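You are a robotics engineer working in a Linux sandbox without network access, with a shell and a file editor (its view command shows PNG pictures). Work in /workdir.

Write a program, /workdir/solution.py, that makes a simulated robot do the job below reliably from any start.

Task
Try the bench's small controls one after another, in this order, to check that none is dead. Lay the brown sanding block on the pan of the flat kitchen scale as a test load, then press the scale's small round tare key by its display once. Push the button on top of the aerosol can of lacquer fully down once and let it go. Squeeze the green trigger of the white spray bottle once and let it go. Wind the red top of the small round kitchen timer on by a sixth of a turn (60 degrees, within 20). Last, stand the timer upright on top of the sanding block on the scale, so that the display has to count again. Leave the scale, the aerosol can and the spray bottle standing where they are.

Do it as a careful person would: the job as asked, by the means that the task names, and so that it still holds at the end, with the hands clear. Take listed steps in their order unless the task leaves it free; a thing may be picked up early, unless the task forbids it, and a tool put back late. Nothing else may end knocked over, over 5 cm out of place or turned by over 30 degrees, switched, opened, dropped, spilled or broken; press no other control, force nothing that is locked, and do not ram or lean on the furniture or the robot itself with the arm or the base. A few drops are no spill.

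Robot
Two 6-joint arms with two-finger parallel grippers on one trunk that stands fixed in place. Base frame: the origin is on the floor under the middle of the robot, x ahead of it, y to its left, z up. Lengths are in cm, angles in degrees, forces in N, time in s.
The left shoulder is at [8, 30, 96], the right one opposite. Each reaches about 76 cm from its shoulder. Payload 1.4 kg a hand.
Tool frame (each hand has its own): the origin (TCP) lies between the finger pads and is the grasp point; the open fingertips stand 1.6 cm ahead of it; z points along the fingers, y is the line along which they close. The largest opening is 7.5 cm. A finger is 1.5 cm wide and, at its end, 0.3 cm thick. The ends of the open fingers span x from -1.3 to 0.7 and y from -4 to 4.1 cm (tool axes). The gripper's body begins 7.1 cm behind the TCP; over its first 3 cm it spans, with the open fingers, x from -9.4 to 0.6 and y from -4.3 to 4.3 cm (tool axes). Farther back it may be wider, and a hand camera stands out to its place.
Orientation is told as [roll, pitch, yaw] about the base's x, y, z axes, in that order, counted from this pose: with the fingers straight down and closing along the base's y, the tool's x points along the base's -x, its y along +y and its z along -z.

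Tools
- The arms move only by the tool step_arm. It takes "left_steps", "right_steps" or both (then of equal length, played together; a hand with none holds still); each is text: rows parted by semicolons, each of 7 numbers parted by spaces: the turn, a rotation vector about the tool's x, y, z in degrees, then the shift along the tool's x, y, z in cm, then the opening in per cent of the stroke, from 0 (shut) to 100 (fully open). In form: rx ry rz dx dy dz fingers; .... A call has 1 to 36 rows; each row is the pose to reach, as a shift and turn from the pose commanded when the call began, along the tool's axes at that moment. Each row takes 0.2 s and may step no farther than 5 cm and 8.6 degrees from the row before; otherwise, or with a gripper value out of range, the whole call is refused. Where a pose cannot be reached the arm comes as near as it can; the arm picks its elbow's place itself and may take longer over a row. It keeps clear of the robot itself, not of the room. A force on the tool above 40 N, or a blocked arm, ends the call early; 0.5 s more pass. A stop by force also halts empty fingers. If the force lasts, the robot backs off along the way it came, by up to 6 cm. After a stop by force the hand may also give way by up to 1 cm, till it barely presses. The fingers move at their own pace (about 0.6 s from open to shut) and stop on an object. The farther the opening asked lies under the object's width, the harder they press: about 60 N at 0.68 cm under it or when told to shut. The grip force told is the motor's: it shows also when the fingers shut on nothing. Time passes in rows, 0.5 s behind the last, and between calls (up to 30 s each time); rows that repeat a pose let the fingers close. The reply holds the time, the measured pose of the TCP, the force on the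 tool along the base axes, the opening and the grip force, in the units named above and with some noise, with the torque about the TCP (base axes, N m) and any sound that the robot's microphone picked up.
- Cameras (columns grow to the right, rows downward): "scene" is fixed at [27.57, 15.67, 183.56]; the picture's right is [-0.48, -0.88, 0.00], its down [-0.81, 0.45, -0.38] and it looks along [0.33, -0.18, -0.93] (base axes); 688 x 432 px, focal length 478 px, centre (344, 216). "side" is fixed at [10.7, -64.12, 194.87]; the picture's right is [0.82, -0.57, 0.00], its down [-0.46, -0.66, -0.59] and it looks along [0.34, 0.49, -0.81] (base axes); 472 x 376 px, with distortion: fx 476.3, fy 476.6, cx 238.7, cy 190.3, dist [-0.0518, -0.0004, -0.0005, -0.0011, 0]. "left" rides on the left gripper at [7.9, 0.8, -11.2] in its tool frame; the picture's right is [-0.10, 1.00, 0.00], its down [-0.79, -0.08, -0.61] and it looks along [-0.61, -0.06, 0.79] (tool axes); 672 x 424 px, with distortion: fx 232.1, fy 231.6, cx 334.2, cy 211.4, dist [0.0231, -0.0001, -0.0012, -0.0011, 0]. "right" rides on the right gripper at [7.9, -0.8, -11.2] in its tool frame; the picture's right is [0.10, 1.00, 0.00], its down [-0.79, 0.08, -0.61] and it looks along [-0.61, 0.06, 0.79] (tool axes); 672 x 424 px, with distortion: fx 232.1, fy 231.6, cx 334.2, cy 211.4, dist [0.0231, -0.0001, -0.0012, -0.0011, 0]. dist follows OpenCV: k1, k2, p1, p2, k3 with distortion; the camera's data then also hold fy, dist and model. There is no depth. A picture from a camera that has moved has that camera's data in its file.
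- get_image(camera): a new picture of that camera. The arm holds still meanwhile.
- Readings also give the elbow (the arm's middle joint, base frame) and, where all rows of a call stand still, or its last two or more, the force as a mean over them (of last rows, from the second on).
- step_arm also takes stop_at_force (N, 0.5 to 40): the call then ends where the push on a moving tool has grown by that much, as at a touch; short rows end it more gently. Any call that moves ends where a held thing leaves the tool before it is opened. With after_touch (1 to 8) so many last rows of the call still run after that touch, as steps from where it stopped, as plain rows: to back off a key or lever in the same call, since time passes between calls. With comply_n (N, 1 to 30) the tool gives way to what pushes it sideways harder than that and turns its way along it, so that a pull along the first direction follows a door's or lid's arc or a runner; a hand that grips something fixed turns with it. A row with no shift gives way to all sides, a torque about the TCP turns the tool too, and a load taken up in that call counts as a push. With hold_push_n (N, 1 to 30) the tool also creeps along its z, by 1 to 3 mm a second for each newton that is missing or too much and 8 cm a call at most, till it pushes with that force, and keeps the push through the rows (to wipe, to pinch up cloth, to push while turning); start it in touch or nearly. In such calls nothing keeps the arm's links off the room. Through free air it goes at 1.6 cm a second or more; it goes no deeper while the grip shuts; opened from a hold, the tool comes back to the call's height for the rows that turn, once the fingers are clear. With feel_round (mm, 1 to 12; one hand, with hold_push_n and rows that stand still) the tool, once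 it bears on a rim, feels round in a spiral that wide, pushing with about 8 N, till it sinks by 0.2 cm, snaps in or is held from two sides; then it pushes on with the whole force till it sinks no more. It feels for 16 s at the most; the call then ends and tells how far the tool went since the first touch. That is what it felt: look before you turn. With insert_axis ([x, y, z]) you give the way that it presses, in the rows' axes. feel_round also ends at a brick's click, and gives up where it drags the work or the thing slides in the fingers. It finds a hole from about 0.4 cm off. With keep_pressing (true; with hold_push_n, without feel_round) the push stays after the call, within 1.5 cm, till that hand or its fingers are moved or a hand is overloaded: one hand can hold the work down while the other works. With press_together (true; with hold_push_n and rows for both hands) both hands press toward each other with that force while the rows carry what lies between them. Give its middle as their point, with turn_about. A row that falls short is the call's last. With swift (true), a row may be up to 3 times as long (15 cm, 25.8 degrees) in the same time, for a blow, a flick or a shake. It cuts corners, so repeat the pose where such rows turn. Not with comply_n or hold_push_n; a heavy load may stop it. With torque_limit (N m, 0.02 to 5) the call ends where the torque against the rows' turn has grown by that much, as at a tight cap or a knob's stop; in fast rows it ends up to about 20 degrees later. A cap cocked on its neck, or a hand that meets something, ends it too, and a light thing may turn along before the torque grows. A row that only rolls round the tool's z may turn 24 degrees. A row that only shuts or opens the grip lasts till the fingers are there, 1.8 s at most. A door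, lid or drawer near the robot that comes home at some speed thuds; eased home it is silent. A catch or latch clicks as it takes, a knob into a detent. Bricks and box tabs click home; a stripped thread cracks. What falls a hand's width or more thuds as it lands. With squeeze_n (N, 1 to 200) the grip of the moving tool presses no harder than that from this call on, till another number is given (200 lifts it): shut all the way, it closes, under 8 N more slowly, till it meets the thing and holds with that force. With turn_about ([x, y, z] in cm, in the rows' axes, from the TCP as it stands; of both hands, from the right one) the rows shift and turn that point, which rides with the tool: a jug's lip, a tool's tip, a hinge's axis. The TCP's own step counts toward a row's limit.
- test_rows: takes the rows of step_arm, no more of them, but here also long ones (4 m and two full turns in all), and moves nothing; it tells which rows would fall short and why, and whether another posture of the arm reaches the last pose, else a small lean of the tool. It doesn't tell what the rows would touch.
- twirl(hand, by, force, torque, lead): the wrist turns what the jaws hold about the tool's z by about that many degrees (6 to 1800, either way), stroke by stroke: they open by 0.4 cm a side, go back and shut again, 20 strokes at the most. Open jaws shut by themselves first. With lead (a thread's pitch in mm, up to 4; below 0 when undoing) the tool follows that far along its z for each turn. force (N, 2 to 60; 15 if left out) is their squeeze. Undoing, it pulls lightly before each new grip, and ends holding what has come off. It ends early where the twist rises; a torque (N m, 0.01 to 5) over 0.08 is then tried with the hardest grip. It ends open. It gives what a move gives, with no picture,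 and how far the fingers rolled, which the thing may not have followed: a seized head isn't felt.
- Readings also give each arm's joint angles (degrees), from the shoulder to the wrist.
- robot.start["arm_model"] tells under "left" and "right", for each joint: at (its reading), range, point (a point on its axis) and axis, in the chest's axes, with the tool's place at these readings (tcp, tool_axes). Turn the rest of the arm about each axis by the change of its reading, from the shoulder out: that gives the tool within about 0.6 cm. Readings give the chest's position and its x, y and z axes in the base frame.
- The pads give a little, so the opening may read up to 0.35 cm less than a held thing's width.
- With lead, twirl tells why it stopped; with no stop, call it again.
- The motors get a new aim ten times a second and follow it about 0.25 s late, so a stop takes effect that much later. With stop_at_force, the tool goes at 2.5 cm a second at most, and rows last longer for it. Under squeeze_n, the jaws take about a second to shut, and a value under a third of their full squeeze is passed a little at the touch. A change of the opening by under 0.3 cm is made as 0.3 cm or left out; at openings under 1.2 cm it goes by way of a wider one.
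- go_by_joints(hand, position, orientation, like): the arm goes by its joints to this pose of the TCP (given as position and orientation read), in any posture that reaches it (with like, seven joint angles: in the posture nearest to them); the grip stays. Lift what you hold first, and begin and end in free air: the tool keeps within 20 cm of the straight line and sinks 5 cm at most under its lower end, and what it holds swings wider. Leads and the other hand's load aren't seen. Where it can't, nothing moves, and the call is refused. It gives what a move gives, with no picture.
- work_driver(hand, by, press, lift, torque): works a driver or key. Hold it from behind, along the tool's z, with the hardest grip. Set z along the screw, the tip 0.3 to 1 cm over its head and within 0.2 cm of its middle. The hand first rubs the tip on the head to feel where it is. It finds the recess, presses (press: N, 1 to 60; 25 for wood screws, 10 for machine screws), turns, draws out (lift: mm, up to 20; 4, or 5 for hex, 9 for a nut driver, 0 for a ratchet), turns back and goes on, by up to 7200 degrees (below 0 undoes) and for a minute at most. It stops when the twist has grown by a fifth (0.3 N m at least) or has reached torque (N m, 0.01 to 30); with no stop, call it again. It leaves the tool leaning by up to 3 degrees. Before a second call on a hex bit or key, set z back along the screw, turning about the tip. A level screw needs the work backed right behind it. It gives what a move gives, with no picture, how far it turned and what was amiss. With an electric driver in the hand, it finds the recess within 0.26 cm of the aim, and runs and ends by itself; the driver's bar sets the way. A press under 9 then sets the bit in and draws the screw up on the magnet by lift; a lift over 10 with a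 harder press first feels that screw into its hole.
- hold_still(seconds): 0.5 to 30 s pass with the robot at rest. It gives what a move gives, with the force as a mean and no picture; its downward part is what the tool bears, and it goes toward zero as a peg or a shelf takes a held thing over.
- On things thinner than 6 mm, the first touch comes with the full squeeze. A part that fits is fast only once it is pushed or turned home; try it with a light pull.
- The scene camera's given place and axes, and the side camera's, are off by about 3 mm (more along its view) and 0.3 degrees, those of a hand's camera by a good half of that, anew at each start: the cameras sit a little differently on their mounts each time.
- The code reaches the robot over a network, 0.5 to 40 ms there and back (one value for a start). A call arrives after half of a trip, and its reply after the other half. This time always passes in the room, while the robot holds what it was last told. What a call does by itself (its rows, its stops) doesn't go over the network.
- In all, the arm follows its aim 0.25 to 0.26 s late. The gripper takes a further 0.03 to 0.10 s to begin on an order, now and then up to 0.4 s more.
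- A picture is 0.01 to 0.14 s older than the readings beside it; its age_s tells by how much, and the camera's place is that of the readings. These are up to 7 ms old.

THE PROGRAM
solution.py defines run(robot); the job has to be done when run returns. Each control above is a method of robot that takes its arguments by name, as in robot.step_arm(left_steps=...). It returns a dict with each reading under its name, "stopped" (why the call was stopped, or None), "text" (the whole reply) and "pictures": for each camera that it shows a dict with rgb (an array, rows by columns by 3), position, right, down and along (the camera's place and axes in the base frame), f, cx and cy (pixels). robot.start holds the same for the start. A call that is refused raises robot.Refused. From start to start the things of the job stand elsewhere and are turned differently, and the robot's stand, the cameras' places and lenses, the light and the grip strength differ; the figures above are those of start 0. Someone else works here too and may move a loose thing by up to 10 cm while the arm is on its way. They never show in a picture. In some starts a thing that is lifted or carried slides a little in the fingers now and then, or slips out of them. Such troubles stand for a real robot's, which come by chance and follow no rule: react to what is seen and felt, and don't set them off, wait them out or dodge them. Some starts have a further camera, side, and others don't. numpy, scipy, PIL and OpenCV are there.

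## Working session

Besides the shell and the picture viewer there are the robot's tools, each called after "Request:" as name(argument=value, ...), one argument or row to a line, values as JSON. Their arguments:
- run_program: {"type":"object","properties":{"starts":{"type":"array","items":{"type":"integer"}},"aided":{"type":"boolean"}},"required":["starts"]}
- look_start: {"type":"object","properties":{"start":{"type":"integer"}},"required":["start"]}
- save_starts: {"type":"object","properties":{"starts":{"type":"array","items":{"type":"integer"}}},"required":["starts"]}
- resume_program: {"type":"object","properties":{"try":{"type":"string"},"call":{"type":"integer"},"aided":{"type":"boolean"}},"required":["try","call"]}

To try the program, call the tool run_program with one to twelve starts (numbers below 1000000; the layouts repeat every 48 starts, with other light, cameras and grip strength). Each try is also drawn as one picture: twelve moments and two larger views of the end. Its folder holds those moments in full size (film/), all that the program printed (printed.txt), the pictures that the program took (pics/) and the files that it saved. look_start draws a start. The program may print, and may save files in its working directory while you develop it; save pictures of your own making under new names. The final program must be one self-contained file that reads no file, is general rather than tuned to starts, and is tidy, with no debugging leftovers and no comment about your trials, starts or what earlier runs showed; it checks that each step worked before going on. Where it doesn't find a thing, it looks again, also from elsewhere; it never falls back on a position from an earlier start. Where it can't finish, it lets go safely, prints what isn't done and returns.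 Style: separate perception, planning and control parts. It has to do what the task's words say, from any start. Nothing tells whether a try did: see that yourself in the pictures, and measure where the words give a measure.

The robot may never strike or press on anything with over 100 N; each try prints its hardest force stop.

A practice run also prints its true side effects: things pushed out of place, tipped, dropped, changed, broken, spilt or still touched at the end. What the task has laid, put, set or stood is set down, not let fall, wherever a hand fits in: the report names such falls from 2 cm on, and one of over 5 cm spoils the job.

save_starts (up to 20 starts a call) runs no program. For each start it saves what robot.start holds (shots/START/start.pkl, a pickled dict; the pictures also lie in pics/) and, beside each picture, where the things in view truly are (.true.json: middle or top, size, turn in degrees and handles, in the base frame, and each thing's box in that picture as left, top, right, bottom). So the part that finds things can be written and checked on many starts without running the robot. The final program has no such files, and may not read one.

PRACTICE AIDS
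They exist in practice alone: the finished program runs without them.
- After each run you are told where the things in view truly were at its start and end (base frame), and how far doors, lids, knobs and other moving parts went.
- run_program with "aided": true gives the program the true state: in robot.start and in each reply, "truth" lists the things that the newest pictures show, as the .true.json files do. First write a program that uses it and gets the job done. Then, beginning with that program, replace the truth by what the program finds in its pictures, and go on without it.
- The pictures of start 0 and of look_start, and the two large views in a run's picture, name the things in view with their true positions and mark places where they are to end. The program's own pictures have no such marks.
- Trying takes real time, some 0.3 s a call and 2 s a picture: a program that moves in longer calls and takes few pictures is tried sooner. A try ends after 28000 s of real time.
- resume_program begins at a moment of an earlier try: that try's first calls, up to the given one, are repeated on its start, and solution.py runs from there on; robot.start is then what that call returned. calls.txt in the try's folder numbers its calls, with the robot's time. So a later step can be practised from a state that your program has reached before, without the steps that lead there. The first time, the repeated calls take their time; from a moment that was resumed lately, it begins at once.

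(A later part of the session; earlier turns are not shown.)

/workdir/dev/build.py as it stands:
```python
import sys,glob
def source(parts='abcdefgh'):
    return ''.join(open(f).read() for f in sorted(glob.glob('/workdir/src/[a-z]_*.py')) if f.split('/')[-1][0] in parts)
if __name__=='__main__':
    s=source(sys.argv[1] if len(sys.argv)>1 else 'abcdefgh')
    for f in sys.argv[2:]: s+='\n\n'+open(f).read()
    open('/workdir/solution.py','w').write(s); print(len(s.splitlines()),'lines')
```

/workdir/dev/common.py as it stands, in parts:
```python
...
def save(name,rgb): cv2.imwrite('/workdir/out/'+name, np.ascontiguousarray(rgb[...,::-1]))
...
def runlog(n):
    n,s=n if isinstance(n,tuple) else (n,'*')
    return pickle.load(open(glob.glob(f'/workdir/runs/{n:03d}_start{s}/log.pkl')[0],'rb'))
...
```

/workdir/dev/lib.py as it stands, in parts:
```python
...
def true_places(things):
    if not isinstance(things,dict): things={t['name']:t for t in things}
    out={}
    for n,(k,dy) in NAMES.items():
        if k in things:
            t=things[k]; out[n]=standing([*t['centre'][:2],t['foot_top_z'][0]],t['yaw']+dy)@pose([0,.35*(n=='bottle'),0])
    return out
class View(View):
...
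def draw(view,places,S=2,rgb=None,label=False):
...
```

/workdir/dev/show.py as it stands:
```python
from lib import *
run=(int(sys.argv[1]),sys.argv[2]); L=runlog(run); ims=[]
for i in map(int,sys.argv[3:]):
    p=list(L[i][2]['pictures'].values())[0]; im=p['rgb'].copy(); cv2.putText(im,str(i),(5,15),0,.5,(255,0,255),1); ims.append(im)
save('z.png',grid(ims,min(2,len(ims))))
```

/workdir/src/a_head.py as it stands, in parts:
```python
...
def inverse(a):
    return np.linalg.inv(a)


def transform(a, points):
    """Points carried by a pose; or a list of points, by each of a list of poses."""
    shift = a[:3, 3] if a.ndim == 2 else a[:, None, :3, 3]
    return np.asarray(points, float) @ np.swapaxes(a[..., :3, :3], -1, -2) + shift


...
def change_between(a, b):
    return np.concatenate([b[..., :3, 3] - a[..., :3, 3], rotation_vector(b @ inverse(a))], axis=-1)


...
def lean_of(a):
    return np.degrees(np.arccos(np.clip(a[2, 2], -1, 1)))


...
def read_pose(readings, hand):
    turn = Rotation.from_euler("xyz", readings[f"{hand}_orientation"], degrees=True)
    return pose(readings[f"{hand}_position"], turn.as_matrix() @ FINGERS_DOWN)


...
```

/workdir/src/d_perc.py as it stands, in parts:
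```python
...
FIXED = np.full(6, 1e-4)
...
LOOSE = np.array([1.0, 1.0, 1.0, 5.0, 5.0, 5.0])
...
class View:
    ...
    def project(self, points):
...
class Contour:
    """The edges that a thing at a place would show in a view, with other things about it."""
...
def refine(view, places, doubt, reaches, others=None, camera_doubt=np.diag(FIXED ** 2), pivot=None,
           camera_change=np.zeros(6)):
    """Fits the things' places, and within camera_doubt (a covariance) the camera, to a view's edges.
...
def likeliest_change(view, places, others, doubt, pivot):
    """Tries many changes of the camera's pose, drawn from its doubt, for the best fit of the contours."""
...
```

```bash
cd /workdir; cut -c1-210 runs/020_start0/out.txt | sed -n '1,200p' | grep -v ' view ' | head -120
```

```text
  1.5 #3 search scale sc(60.1,-0.4,80.0|0)
  1.5 #3 search block bl(57.7,15.5,80.0|18)
  1.5 #3 search timer ti(65.4,29.7,80.0|0)
  1.5 #3 search can ca(70.2,-18.6,80.0|0)
  1.5 #3 search bottle bo(55.1,-26.7,80.0|1)
  1.5 #3 search stamp st(53.1,24.7,80.0|179)
  1.5 #6 survey sc(60.1,-0.3,80.0|0) bl(57.8,15.4,80.0|19) ti(65.5,29.7,80.0|0) ca(70.2,-18.6,80.0|0) bo(55.1,-26.3,80.0|0) st(53.0,24.6,80.0|179)
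  8.2 #7 follow l 1 (39.9,29.8,95.5 az-4 t1) lag [ 0.  -0.1  0.3 -0.  -0.2 -0. ]
 11.9 #8 follow l 1 (32.0,36.0,108.0 az-22 t43) lag [-0.3 -0.2 -0.  -0.1  0.6  0.1]
 11.9 #11 survey sc(60.1,-0.4,80.0|0) bl(57.9,15.5,80.0|19) ti(65.5,29.8,80.0|0) ca(70.2,-18.6,80.0|0) bo(55.1,-26.3,80.0|0) st(53.1,24.7,80.0|179)
 17.8 #12 follow r 1 (32.0,-36.0,108.0 az22 t43) lag [-0.2  0.1  0.4 -0.4 -0.7 -0. ]
 17.8 #16 survey sc(60.1,-0.4,80.0|0) bl(58.0,15.6,80.0|19) ti(65.7,29.8,80.0|0) ca(70.2,-18.5,80.0|0) bo(55.3,-26.0,80.0|0) st(53.2,24.8,80.0|179)
 25.8 #17 follow l 1 (55.4,14.7,89.1 az19 t45) lag [-0.1 -0.  -0.2  0.   0.2  0. ]
 25.8 #17 set_fingers (7.5,) 7.49 T bl[57.6, 15.8, 81.5]|18,0 ti[65.3, 30.0, 81.7]|-104,0 0.0 -0.0 -0.0 -0.0
 25.8 #18 look ok bl(57.7,15.5,80.0|18)  T bl[57.6, 15.8, 81.5]|18,0 ti[65.3, 30.0, 81.7]|-104,0 0.0 -0.0 -0.0 -0.0
 30.2 #19 follow l 2 (57.7,15.5,83.2 az18 t45) lag [ 0.  -0.1  0.1  0.   0.   0. ]
 35.5 #23 settle [ 0.13 -0.06  0.09 -0.09 -0.21 -0.03]
 35.5 #24 look ok bl(57.6,15.6,80.0|18)  T bl[57.6, 15.8, 81.5]|18,0 ti[65.3, 30.0, 81.7]|-104,0 0.0 -0.0 -0.0 -0.0
 41.0 #28 settle [-0.    0.03  0.07  0.04  0.1  -0.3 ]
 41.0 #29 look ok bl(57.6,15.6,80.0|17)  T bl[57.6, 15.8, 81.5]|18,0 ti[65.3, 30.0, 81.7]|-104,0 0.0 -0.0 -0.0 -0.0
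 43.6 #30 set_fingers (0,) 6.12 T bl[57.6, 15.8, 81.5]|18,0 ti[65.3, 30.0, 81.7]|-104,0 0.0 -0.0 -0.0 -0.0
 45.5 #31 follow l 1 (57.5,15.6,85.3 az17 t45) lag [ 0.1 -0.1  0.1  0.  -0.2 -0.3]
 51.0 #32 follow l 2 (62.4,-0.7,87.2 az-11 t45) lag [ 0.2 -0.1  0.5 -0.5 -0.5  0.2]
 52.3 #33 settle [ 0.1  -0.01 -0.1   0.08 -0.18 -0.18]
 52.3 #34 look ok sc(60.5,-0.3,80.0|0)  T bl[62.9, -0.3, 85.2]|-11,0 ti[65.3, 30.0, 81.7]|-104,0 0.0 -0.0 -0.0 -0.0
 55.6 #35 follow l 2 (62.4,-0.3,84.8 az-10 t45) lag [ 0.4 -0.1  0.5 -0.3 -1.  -0.2]
 57.7 #36 set_fingers (7.5,) 7.49 T bl[63.2, -0.4, 83.3]|-11,0 ti[65.3, 30.0, 81.7]|-104,0 0.0 -0.0 -0.0 -0.0
 60.8 #37 follow l 1 (59.9,0.1,91.1 az-10 t46) lag [-0.   0.1 -0.4  0.4  0.6  0. ]
 60.8 #38 look ok bl(62.9,-0.6,81.8|-10)  T bl[63.2, -0.4, 83.3]|-11,0 ti[65.3, 30.0, 81.7]|-104,0 0.0 -0.0 -0.0 -0.0
 60.8 #38 lay_block ========== DONE
 67.6 #39 follow l 1 (32.0,36.0,108.0 az-22 t43) lag [ 0.2  0.1 -0.1  0.   0.4  0. ]
 73.2 #40 follow r 1 (49.7,-5.6,90.2 az0 t24) lag [-0.   0.   0.   0.1  0.1  0.1]
 77.3 #41 set_fingers (0.0,) 0.00 T bl[63.2, -0.4, 83.3]|-11,0 ti[65.3, 30.0, 81.7]|-104,0 0.0 -0.0 -0.0 -0.0
 77.3 #42 look ok sc(60.1,-0.2,80.0|0)  T bl[63.2, -0.4, 83.3]|-11,0 ti[65.3, 30.0, 81.7]|-104,0 0.0 -0.0 -0.0 -0.0
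 81.8 #43 follow r 2 (51.2,-5.7,84.5 az0 t24) lag [-0.2 -0.1 -0.2 -0.   0.2 -0.2]
 87.1 #47 settle [-0.23  0.02 -0.35 -0.14  0.4   0.11]
 87.1 #48 look ok sc(60.2,-0.2,80.0|0)  T bl[63.2, -0.4, 83.3]|-11,0 ti[65.3, 30.0, 81.7]|-104,0 0.0 -0.0 -0.0 -0.0
 92.8 #52 settle [ 0.12  0.08  0.36  0.16 -0.24  0.06]
 92.8 #53 look ok sc(60.2,-0.2,80.0|0)  T bl[63.2, -0.4, 83.3]|-11,0 ti[65.3, 30.0, 81.7]|-104,0 0.0 -0.0 -0.0 -0.0
 94.5 #54 settle [ 0.02 -0.02 -0.09  0.01 -0.08  0.06]
 94.5 #55 look ok sc(60.2,-0.2,80.0|0)  T bl[63.2, -0.4, 83.3]|-11,0 ti[65.3, 30.0, 81.7]|-104,0 0.0 -0.0 -0.0 -0.0
 96.7 #56 HEARD click
 96.7 #56 follow r 1 (51.3,-5.7,83.6 az0 t25) lag [-0.1 -0.1 -0.1  0.1 -0.  -0. ]
 98.1 #57 bear_down [-0.2  -0.07 -0.3   0.05  0.31  0.14] F [-4.3, -1.5, 6.3] T bl[63.2, -0.4, 83.3]|-11,0 ti[65.3, 30.0, 81.7]|-104,0 0.0 0.2 -0.0 -0.0
101.4 #58 follow r 2 (49.6,-5.7,90.2 az0 t25) lag [-0.  -0.  -0.3 -0.1  0.4  0.1]
101.4 #58 press_tare ========== DONE
106.2 #59 follow r 1 (65.8,-16.9,103.0 az-15 t87) lag [ 0.  -0.1 -0.   0.  -0.  -0.2]
106.2 #59 set_fingers (0.0,) 0.00 T bl[63.2, -0.4, 83.3]|-11,0 ti[65.3, 30.0, 81.7]|-104,0 0.0 -0.0 -0.0 -0.0
106.2 #60 look ok ca(70.1,-18.3,80.0|0)  T bl[63.2, -0.4, 83.3]|-11,0 ti[65.3, 30.0, 81.7]|-104,0 0.0 -0.0 -0.0 -0.0
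109.8 #61 follow r 2 (70.7,-18.5,101.6 az-15 t87) lag [ 0.  -0.1 -0.   0.   0.1 -0.1]
109.8 #61 settle [ 0.02 -0.07 -0.02  0.04  0.11 -0.06]
109.8 #62 look ok ca(70.1,-18.3,80.0|0)  T bl[63.2, -0.4, 83.3]|-11,0 ti[65.3, 30.0, 81.7]|-104,0 0.0 -0.0 -0.0 -0.0
111.9 #63 follow r 1 (70.6,-18.4,100.7 az-15 t87) lag [-0.1  0.  -0.1 -0.1  0.2  0. ]
116.8 #64 HEARD click
116.8 #64 bear_down [-0.03 -0.02 -0.29  0.2  -0.88 -0.26] F [-4.4, -1.4, 2.0] T bl[63.2, -0.4, 83.3]|-11,0 ti[65.3, 30.0, 81.7]|-104,0 0.0 -0.0 -0.0 -0.0
120.2 #65 follow r 2 (65.8,-17.1,103.0 az-15 t87) lag [-0.1 -0.1 -0.5 -0.2  0.5  0. ]
120.2 #65 push_can ========== DONE
126.2 #66 follow r 3 (47.6,-27.1,101.6 az-2 t85) lag [-0.1 -0.1 -0.2 -0.1  0.6 -0. ]
128.5 #67 set_fingers (7.5,) 7.49 T bl[63.2, -0.4, 83.3]|-11,0 ti[65.3, 30.0, 81.7]|-104,0 0.0 -0.0 -0.0 -0.0
128.5 #68 look ok bo(55.2,-26.1,80.0|-3)  T bl[63.2, -0.4, 83.3]|-11,0 ti[65.3, 30.0, 81.7]|-104,0 0.0 -0.0 -0.0 -0.0
132.9 #69 follow r 2 (54.7,-27.4,101.0 az-3 t85) lag [-0.1 -0.  -0.4 -0.   0.6 -0.2]
138.2 #73 settle [-0.02 -0.12 -0.22 -0.09  0.49 -0.08]
138.2 #76 search bottle bo(55.0,-26.5,80.0|10)
138.2 #76 look NO bo(55.0,-26.5,80.0|10)  T bl[63.2, -0.4, 83.3]|-11,0 ti[65.3, 30.0, 81.7]|-104,0 0.0 -0.0 -0.0 -0.0
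146.6 #77 follow r 1 (47.8,-26.9,101.6 az-3 t85) lag [-0.1 -0.1 -0.1 -0.  -0.2  0. ]
148.6 #78 follow r 1 (48.0,-29.2,101.6 az10 t85) lag [ 0.  -0.1 -0.5  0.2  0.8 -0.2]
148.6 #78 set_fingers (7.5,) 7.49 T bl[63.2, -0.4, 83.3]|-11,0 ti[65.3, 30.0, 81.7]|-104,0 0.0 -0.0 -0.0 -0.0
148.6 #81 search bottle bo(55.3,-26.1,80.0|-2)
148.6 #81 look NO bo(55.3,-26.1,80.0|-2)  T bl[63.2, -0.4, 83.3]|-11,0 ti[65.3, 30.0, 81.7]|-104,0 0.0 -0.0 -0.0 -0.0
154.8 #82 follow r 1 (47.9,-27.1,101.6 az-2 t85) lag [-0.2 -0.  -0.4 -0.1  0.5  0.1]
154.8 #82 set_fingers (7.5,) 7.49 T bl[63.2, -0.4, 83.3]|-11,0 ti[65.3, 30.0, 81.7]|-104,0 0.0 -0.0 -0.0 -0.0
154.8 #83 look ok bo(55.3,-26.1,80.0|-3)  T bl[63.2, -0.4, 83.3]|-11,0 ti[65.3, 30.0, 81.7]|-104,0 0.0 -0.0 -0.0 -0.0
159.2 #84 follow r 2 (54.8,-27.4,101.0 az-3 t85) lag [-0.1 -0.  -0.4 -0.1  0.4  0. ]
164.5 #88 settle [-0.12  0.07 -0.34 -0.15  0.59  0.05]
164.5 #91 search bottle bo(56.0,-26.5,80.0|0)
164.5 #91 look NO bo(56.0,-26.5,80.0|0)  T bl[63.2, -0.4, 83.3]|-11,0 ti[65.3, 30.0, 81.7]|-104,0 0.0 -0.0 -0.0 -0.0
172.4 #92 follow r 1 (47.8,-27.0,101.6 az-3 t85) lag [-0.1  0.  -0.  -0.3 -0.   0.2]
174.0 #93 follow r 1 (48.6,-27.7,101.6 az0 t85) lag [ 0.1 -0.  -0.1 -0.  -0.2 -0. ]
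174.0 #93 set_fingers (7.5,) 7.49 T bl[63.2, -0.4, 83.3]|-11,0 ti[65.3, 30.0, 81.7]|-104,0 0.0 -0.0 -0.0 -0.0
174.0 #94 look ok bo(55.6,-26.2,80.0|-2)  T bl[63.2, -0.4, 83.3]|-11,0 ti[65.3, 30.0, 81.7]|-104,0 0.0 -0.0 -0.0 -0.0
178.5 #95 follow r 2 (55.1,-27.5,101.0 az-2 t85) lag [-0.1 -0.1 -0.3  0.   0.6 -0.2]
183.8 #99 settle [ 0.02  0.04 -0.21 -0.13  0.44  0.17]
183.8 #102 search bottle bo(56.4,-26.2,80.0|2)
183.8 #102 look NO bo(56.4,-26.2,80.0|2)  T bl[63.2, -0.4, 83.3]|-11,0 ti[65.3, 30.0, 81.7]|-104,0 0.0 -0.0 -0.0 -0.0
191.7 #103 follow r 1 (48.2,-27.2,101.6 az-2 t85) lag [-0.2 -0.2 -0.2 -0.   0.3  0. ]
193.3 #104 follow r 1 (49.1,-27.8,101.6 az2 t85) lag [ 0.1 -0.1 -0.   0.1 -0.1 -0.1]
193.3 #104 set_fingers (7.5,) 7.49 T bl[63.2, -0.4, 83.3]|-11,0 ti[65.3, 30.0, 81.7]|-104,0 0.0 -0.0 -0.0 -0.0
193.3 #105 look ok bo(55.9,-26.1,80.0|-1)  T bl[63.2, -0.4, 83.3]|-11,0 ti[65.3, 30.0, 81.7]|-104,0 0.0 -0.0 -0.0 -0.0
198.1 #106 follow r 2 (55.4,-27.4,101.0 az-1 t85) lag [-0.  -0.1 -0.3  0.1  0.2 -0.1]
203.3 #110 settle [-0.15 -0.11 -0.39 -0.17  0.62 -0.1 ]
203.3 #111 look ok bo(56.5,-26.2,80.0|-1)  T bl[63.2, -0.4, 83.3]|-11,0 ti[65.3, 30.0, 81.7]|-104,0 0.0 -0.0 -0.0 -0.0
208.8 #115 settle [-0.08  0.07 -0.35  0.43  0.46  0.01]
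208.8 #116 look ok bo(57.2,-26.2,80.0|0)  T bl[63.2, -0.4, 83.3]|-11,0 ti[65.3, 30.0, 81.7]|-104,0 0.0 -0.0 -0.0 -0.0
214.3 #120 settle [-0.12 -0.03 -0.37 -0.01  0.65 -0.02]
214.3 #123 search bottle bo(57.2,-26.2,80.0|0)
214.3 #123 look NO bo(57.2,-26.2,80.0|0)  T bl[63.2, -0.4, 83.3]|-11,0 ti[65.3, 30.0, 81.7]|-104,0 0.0 -0.0 -0.0 -0.0
222.5 #124 follow r 1 (48.5,-27.3,101.6 az-1 t85) lag [-0.  -0.  -0.   0.1 -0.2 -0. ]
222.5 #124 Traceback (most recent call last):
  File "solution.py", line 1548, in run
    try: _run(_Rec(robot))
         ~~~~^^^^^^^^^^^^^
  File "solution.py", line 1488, in run
    step()
    ~~~~^^
  File "solution.py", line 1513, in g
    r=f(*a,**k); x=fmt(r,*a,**k)
  File "solution.py", line 1432, in squeeze_trigger
    raise Failure("the trigger does not give")
<run_path>.Failure: the trigger does not give

222.5 #124 cpu 37.517111449
```

```bash
cd /workdir/dev; export OMP_NUM_THREADS=1 OPENBLAS_NUM_THREADS=1; python3 show.py 20 0 68 74 83 89; grep ' view ' ../runs/020_start0/out.txt | cut -c1-150 | sed -n '11,50p'
```

```text
 17.8 #16 view right sc0.87 bl0.81 ti0.84 ca0.57 bo0.84 st0.56 d=[-0.2  0.3  0.2  1.   0.1 -0.1]
 25.8 #18 view left sc0.99 bl1.00 ti0.81 st0.73 d=[ 0.4  0.6 -0.1  0.8  0.4 -0.2]
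 35.5 #24 view left sc0.92 bl0.95 ti0.82 st0.84 d=[ 0.1 -0.1 -0.   0.  -0.1 -0.2]
 41.0 #29 view left sc0.91 bl0.96 ti0.88 st0.85 d=[-0.  -0.   0.  -0.1 -0.1 -0.1]
 52.3 #34 view left sc0.78 ca0.69 bl0.89 d=[-0.1  0.2 -0.   0.6  0.3  0.5] load bl(62.3,-0.6,83.6|-11)
 60.8 #38 view left sc0.94 ca0.62 bo0.00 bl0.76 d=[-0.   0.1 -0.1  0.3  0.  -0.1]
 77.3 #42 view right sc0.98 ti0.87 ca0.69 bo0.78 st0.83 bl0.94 d=[-0.   0.4 -1.3 -0.8  0.6  0.9]
 87.1 #48 view right sc0.98 ti0.85 ca0.79 bo0.87 bl0.82 d=[ 0.   0.1 -0.1 -0.3 -0.5  0.1]
 92.8 #53 view right sc0.98 ti0.88 ca0.74 bo0.92 bl0.86 d=[ 0.   0.   0.   0.1 -0.2  0.2]
 94.5 #55 view right sc0.98 ti0.86 ca0.76 bo0.94 bl0.90 d=[ 0.   0.   0.  -0.  -0.1  0.2]
106.2 #60 view right ca0.93 d=[-0.   0.3 -0.  -0.1  0.1  0.5]
109.8 #62 view right ca0.95 d=[ 0.  -0.1  0.1  0.  -0.2 -0.1]
128.5 #68 view right ca0.70 bo0.71 d=[-0.   0.   0.1  0.1 -0.3  0.1]
138.2 #74 view right bo0.37 d=[ 0.  0.  0.  0. -0. -0.]
138.2 #75 view scene sc0.93 ti0.72 ca0.69 bo0.25 st0.85 bl1.00
138.2 #76 view side sc0.66 ti0.78 ca0.54 bo0.30 st0.92 bl0.86
148.6 #79 view right bo0.15 d=[ 0.  0.  0. -0.  0.  0.]
148.6 #80 view scene sc0.94 ti0.72 ca0.68 bo0.47 st0.86 bl1.00
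148.6 #81 view side sc0.72 ti0.76 ca0.55 bo0.39 st0.92 bl0.86
154.8 #83 view right ca0.65 bo0.64 d=[-0.  -0.1 -0.1  0.5 -0.  -0.4]
164.5 #89 view right bo0.41 d=[ 0.  0.  0.  0.  0. -0.]
164.5 #90 view scene sc0.95 ti0.72 ca0.66 bo0.32 st0.86 bl1.00
164.5 #91 view side sc0.62 ti0.77 ca0.51 bo0.40 st0.79 bl0.78
174.0 #94 view right ca0.58 bo0.67 d=[ 0.3 -0.1 -0.2  0.3  0.   0.3]
183.8 #100 view right bo0.42 d=[ 0.  0.  0.  0. -0. -0.]
183.8 #101 view scene sc0.94 ti0.72 ca0.68 bo0.37 st0.85 bl1.00
183.8 #102 view side sc0.63 ti0.77 ca0.54 bo0.42 st0.80 bl0.76
193.3 #105 view right ca0.44 bo0.62 d=[ 0.3  0.  -0.1  0.3  0.2  0.5]
203.3 #111 view right bo0.67 d=[-0.4  0.1  0.  -0.9 -0.   0.1]
208.8 #116 view right bo0.62 d=[-0.4 -0.  -0.1 -0.8  0.1 -0.1]
214.3 #121 view right bo0.44 d=[ 0.  0.  0.  0. -0. -0.]
214.3 #122 view scene sc0.95 ti0.71 ca0.67 bo0.31 st0.86 bl1.00
214.3 #123 view side sc0.67 ti0.77 ca0.46 bo0.45 st0.82 bl0.79
```

View /workdir/out/z.png

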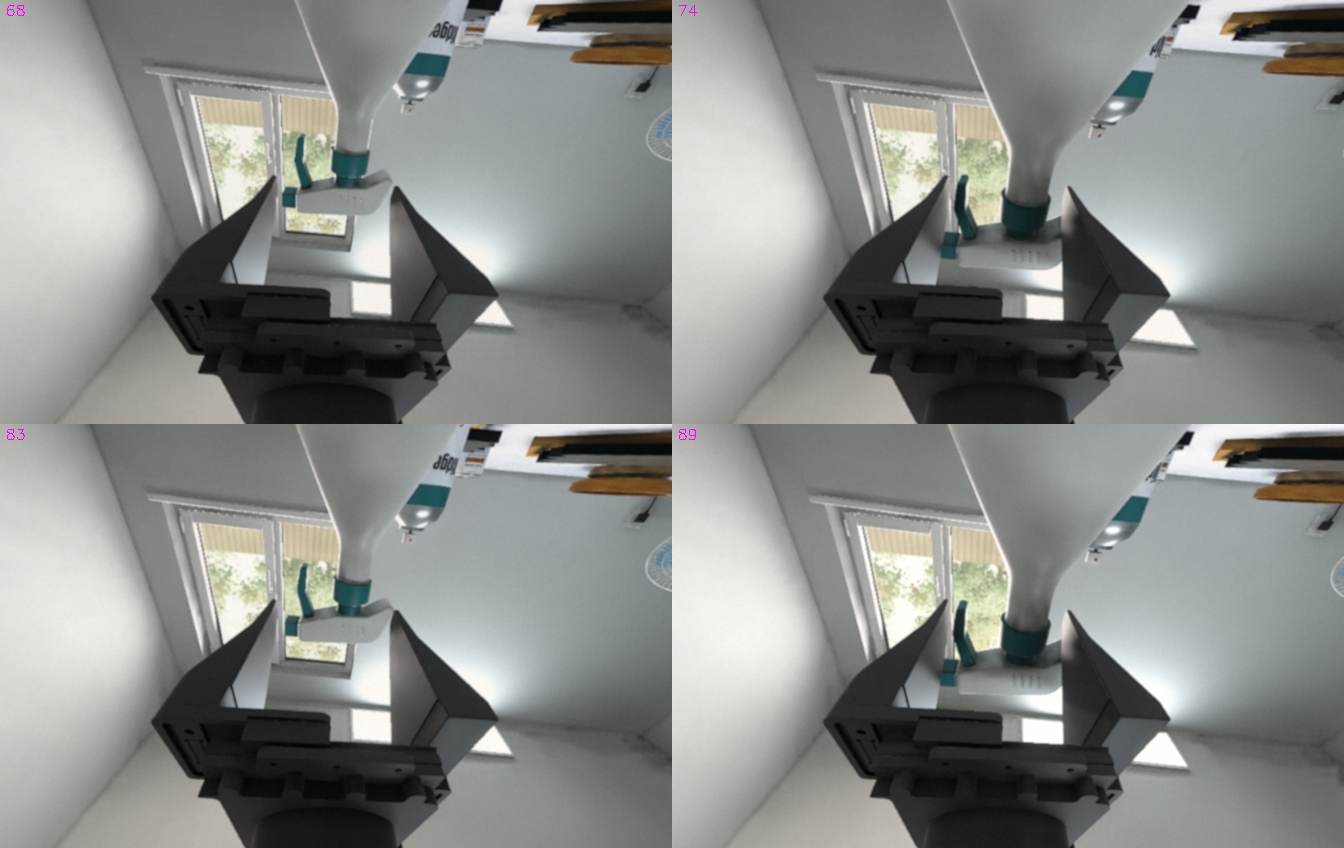

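```bash
cd /workdir/dev; grep -n -i -B2 -A12 'trigger' e[2-8].py | cut -c1-220 | head -70; cat > /tmp/v1.py <<'E'
import sys; sys.path.insert(0,'/workdir/dev')
from lib import *
L=runlog((20,'0'))
ims=[]
for i in (68,74):
    o=L[i][2]; p=o['pictures']['right']; v=View(p)
    P=true_places(o['truth'])['bottle']
    t=[t for t in o['truth'] if t['name']=='spray bottle'][0]; print(t['centre'],t['yaw'],t['tilt'])
    f,_=refine(v,{'bottle':P},LOOSE,(24,16,10,6,4,3)); P=f['bottle']; print(P[:3,3],lean_of(P), inverse(P)@read_pose(o,'right'))
    im=draw(v,{'bottle':P},4)
    for y in range(-6,6):
        for z in range(19,28):
            uv=(v.project(transform(P,[-1.2,y,z]))+.5)*4; cv2.circle(im,tuple(uv.astype(int)),2,(255,0,0) if z!=24 and y!=0 else (0,0,255),-1)
    ims.append(im[480:1160,1000:1700])
save('z.png',np.hstack(ims))
E
python3 /tmp/v1.py
```

```text
e5.py-21-    r.move(h,[42,32,100],tool(0,25),show=False)
e5.py-22-    h='right'
e5.py:23:    r.watch=lambda o:[T(o,n).get('now') for n in('kitchen scale tare button','lacquer spray button','spray bottle trigger')]+[T(o,n).get(k) for n in('lacquer spray can','spray bottle') for k in('centre','tilt')]
e5.py-24-    r.move(h,[32,-20,100],tool(10,25),grip=0,show=False)
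e5.py-25-    for name,top,R,fs in [('kitchen scale tare button',82.1,tool(28,25),(2,4,6,8)),('lacquer spray button',99.9,tool(0,65),(3,6,8,10,12,14,16))]:
e5.py-26-        c=np.array(T(S,name)['centre']); c[2]=top; tip=R@[.3,0,1.4]
e5.py-27-        if top>90: r.move(h,[52,-8,105],tool(15,55),show=False); r.move(h,[66,-14,105],R,show=False)
e5.py-28-        r.move(h,c-tip+[0,0,4],R,show=False); r.servo(h,c-tip+[0,0,.7],R); r.pic('right','scene')
e5.py-29-        p0=c-tip
e5.py-30-        for f in fs: 
e5.py-31-            if r.rows(h,[loaded(r,h,p0,R,[0,0,-f],c)],hold=3)['stopped']: break
e5.py-32-        r.pic('right')
e5.py-33-        r.rows(h,[(p0,R),(p0+[0,0,3],R)])
e5.py-34-        r.by(h,[0,0,5] if top>90 else [-5,0,10],show=False); r.pic('right','scene')
e5.py-35-    r.move(h,[62,-12,107],show=False); r.move(h,[44,-10,106],tool(10,70),show=False)
[55.0, -26.3, 93.5] 90.0 0Traceback (most recent call last):
  File "/tmp/v1.py", line 9, in <module>
    f,_=refine(v,{'bottle':P},LOOSE,(24,16,10,6,4,3)); P=f['bottle']; print(P[:3,3],lean_of(P), inverse(P)@read_pose(o,'right'))
                                                                                                           ~~~~~~~~~^^^^^^^^^^^
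  File "solution", line 123, in read_pose
KeyError: 'right_orientation'
```

View /workdir/out/z.png

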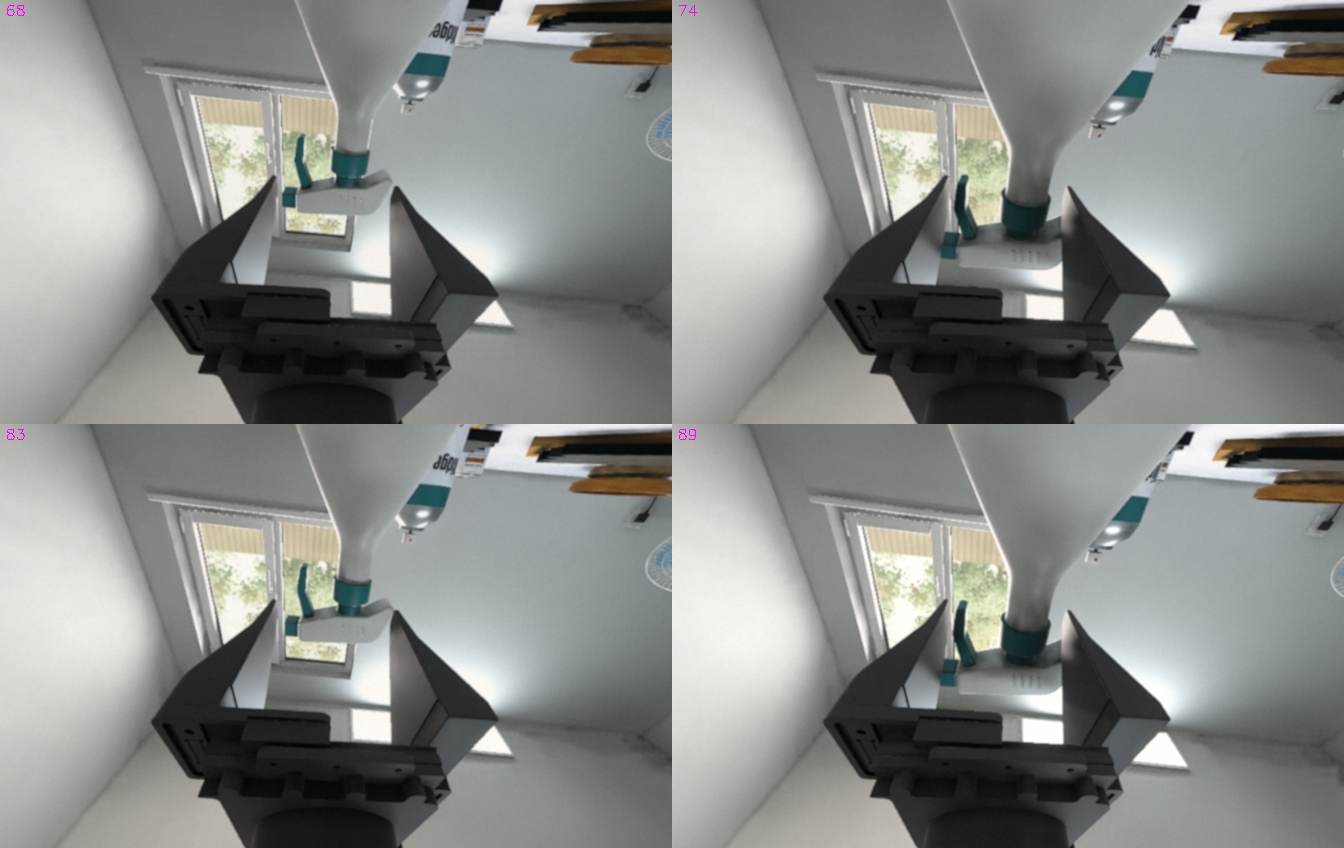

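```bash
cd /workdir/dev; export OMP_NUM_THREADS=1; sed -n 36,50p e5.py | cut -c1-220; sed -i "s/, inverse(P)@read_pose(o,'right'))/)/" /tmp/v1.py; python3 /tmp/v1.py
```

```text
    R=tool(0,85); c=np.array([55,-27.6,101.2])
    r.move(h,c+[-10,0,0],R,grip=100,show=False); r.servo(h,c+[-5,0,0],R); r.pic('right'); r.servo(h,c,R,step=1);  r.pic('right','side')
    for f in (4,8,12,20,30,45): r.move(h,grip=0,squeeze_n=f,hold=7); r.pic('right')
    r.move(h,grip=100,hold=4); r.by(h,[-8,0,0]); r.pic('right','scene')
    r.dump()
[55.0, -26.3, 93.5] 90.0 0
[ 55.1  -25.49  80.12] 2.9063187975921054
[55.8, -26.3, 93.6] 89.0 3
[ 56.1  -25.16  80.73] 4.556890716106594
```

View /workdir/out/z.png

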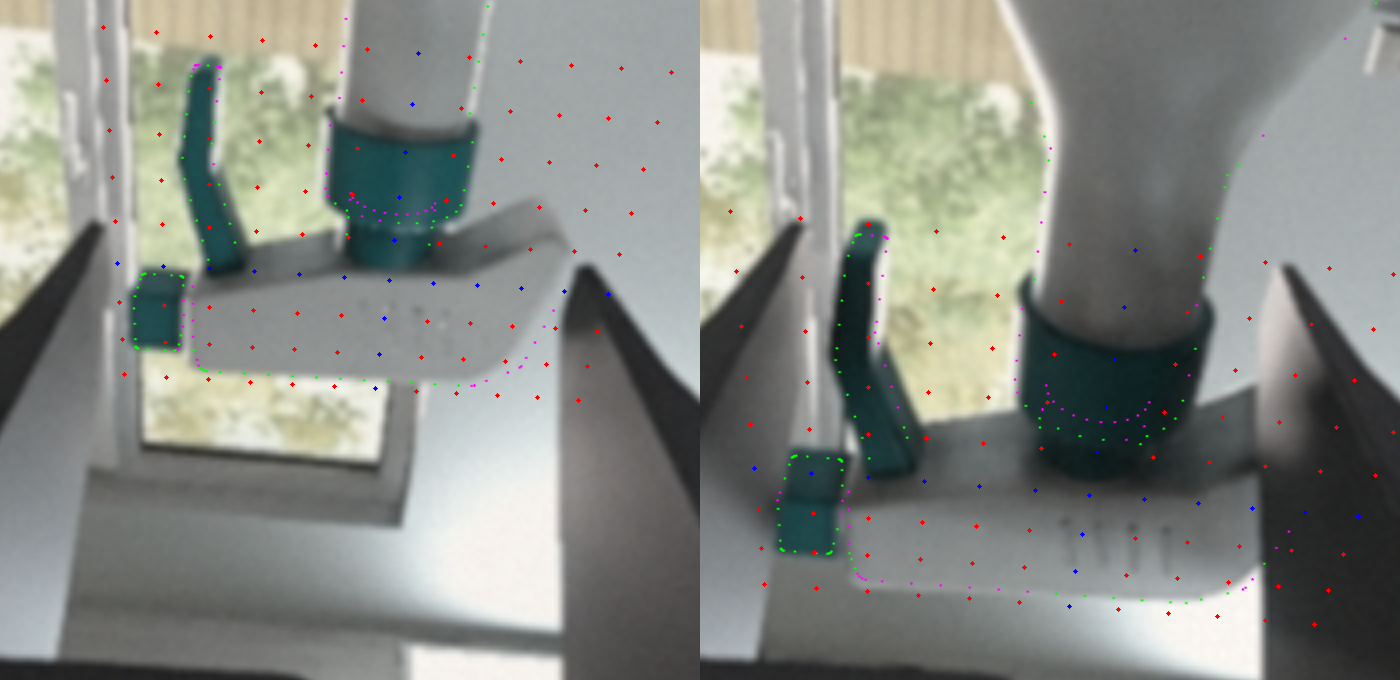

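```bash
cd /workdir/dev; export OMP_NUM_THREADS=1; cat > /tmp/v2.py <<'E'
import sys; sys.path.insert(0,'/workdir/dev')
from lib import *
L=runlog((20,'0'))
ims=[]
S=L[0][2]
T0=true_places(S['truth'])
print([ (t['name'],t['size']) for t in S['truth']])
for i in (29,34,38,42):
    o=L[i][2]; c=list(o['pictures'])[0]; p=o['pictures'][c]; v=View(p)
    P={**T0,**true_places(o['truth'])}
    st=v.camera; d=np.diag([1.5,1.5,1.5,4,4,4.])**2
    ch=likeliest_change(v,P,P,d,v.eye)
    f,rem=refine(v,P,FIXED,(10,8,5,3,3),P,d,v.eye,ch)
    print(i,change_between(st,v.camera),np.sqrt(np.diag(rem)))
    for n in P:
        if Contour(v,n,P[n],P).in_sight>.6:
            g=refine(v,{n:P[n]},np.array([1,1,.01,.1,.1,3]),(5,3,3),P)[0][n]; print('   ',n,change_between(P[n],g)[[0,1,5]])
    if i in(34,38): ims.append(draw(v,P,2)[:600])
save('z.png',np.vstack(ims))
E
python3 /tmp/v2.py
```

```text
Traceback (most recent call last):
  File "/tmp/v2.py", line 7, in <module>
    print([ (t['name'],t['size']) for t in S['truth']])
                       ~^^^^^^^^
KeyError: 'size'
```

View /workdir/out/z.png

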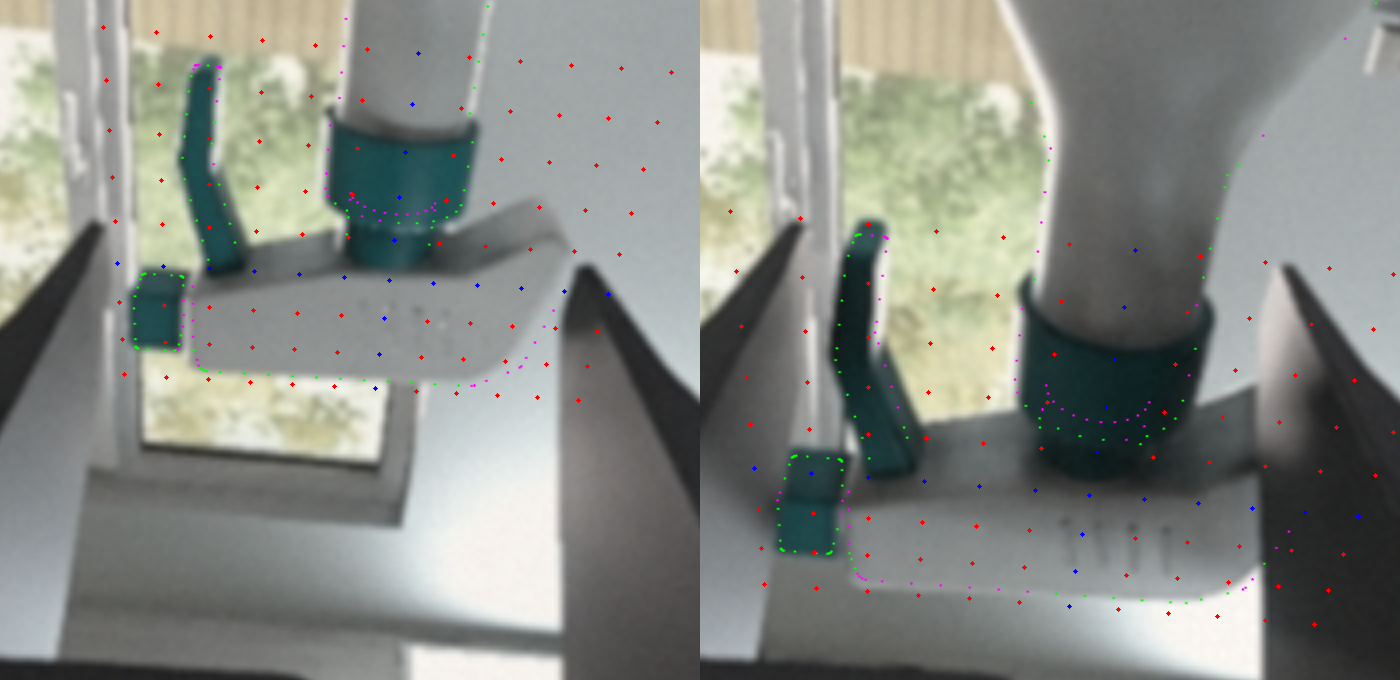

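```bash
cd /workdir/dev; export OMP_NUM_THREADS=1; sed -i "/t\['size'\]/d" /tmp/v2.py; python3 /tmp/v2.py
```

```text
29 [ 0.08  0.61 -0.25  3.84  2.82 -3.18] [0.02 0.03 0.03 0.08 0.13 0.12]
    block [-0.01 -0.01 -0.06]
    timer [0.2  0.13 0.01]
    scale [ 0.08  0.07 -0.17]
    stamp [-0.03 -0.07  0.7 ]
34 [ 0.5   0.81 -0.44  4.62  1.31 -2.8 ] [0.03 0.02 0.03 0.09 0.13 0.1 ]
    block [-0.01 -0.03 -0.39]
    scale [ 0.04  0.02 -0.07]
    can [-0.02  0.04 -0.04]
38 [ 0.36  0.69 -0.43  5.1   1.12 -2.51] [0.06 0.04 0.06 0.16 0.2  0.11]
    block [0.03 0.01 0.4 ]
    scale [0.36 0.01 0.01]
    can [0.   0.02 0.16]
    bottle [-0.03 -0.    0.04]
42 [-0.3  -0.61 -0.08  0.24  0.2   1.68] [0.03 0.04 0.07 0.06 0.17 0.07]
    block [-0.05 -0.05 -0.35]
    timer [0.09 0.12 0.07]
    scale [0.01 0.01 0.01]
    can [ 0.28 -0.14  0.  ]
    bottle [0.   0.01 0.19]
    stamp [-0.05 -0.09  0.39]
```

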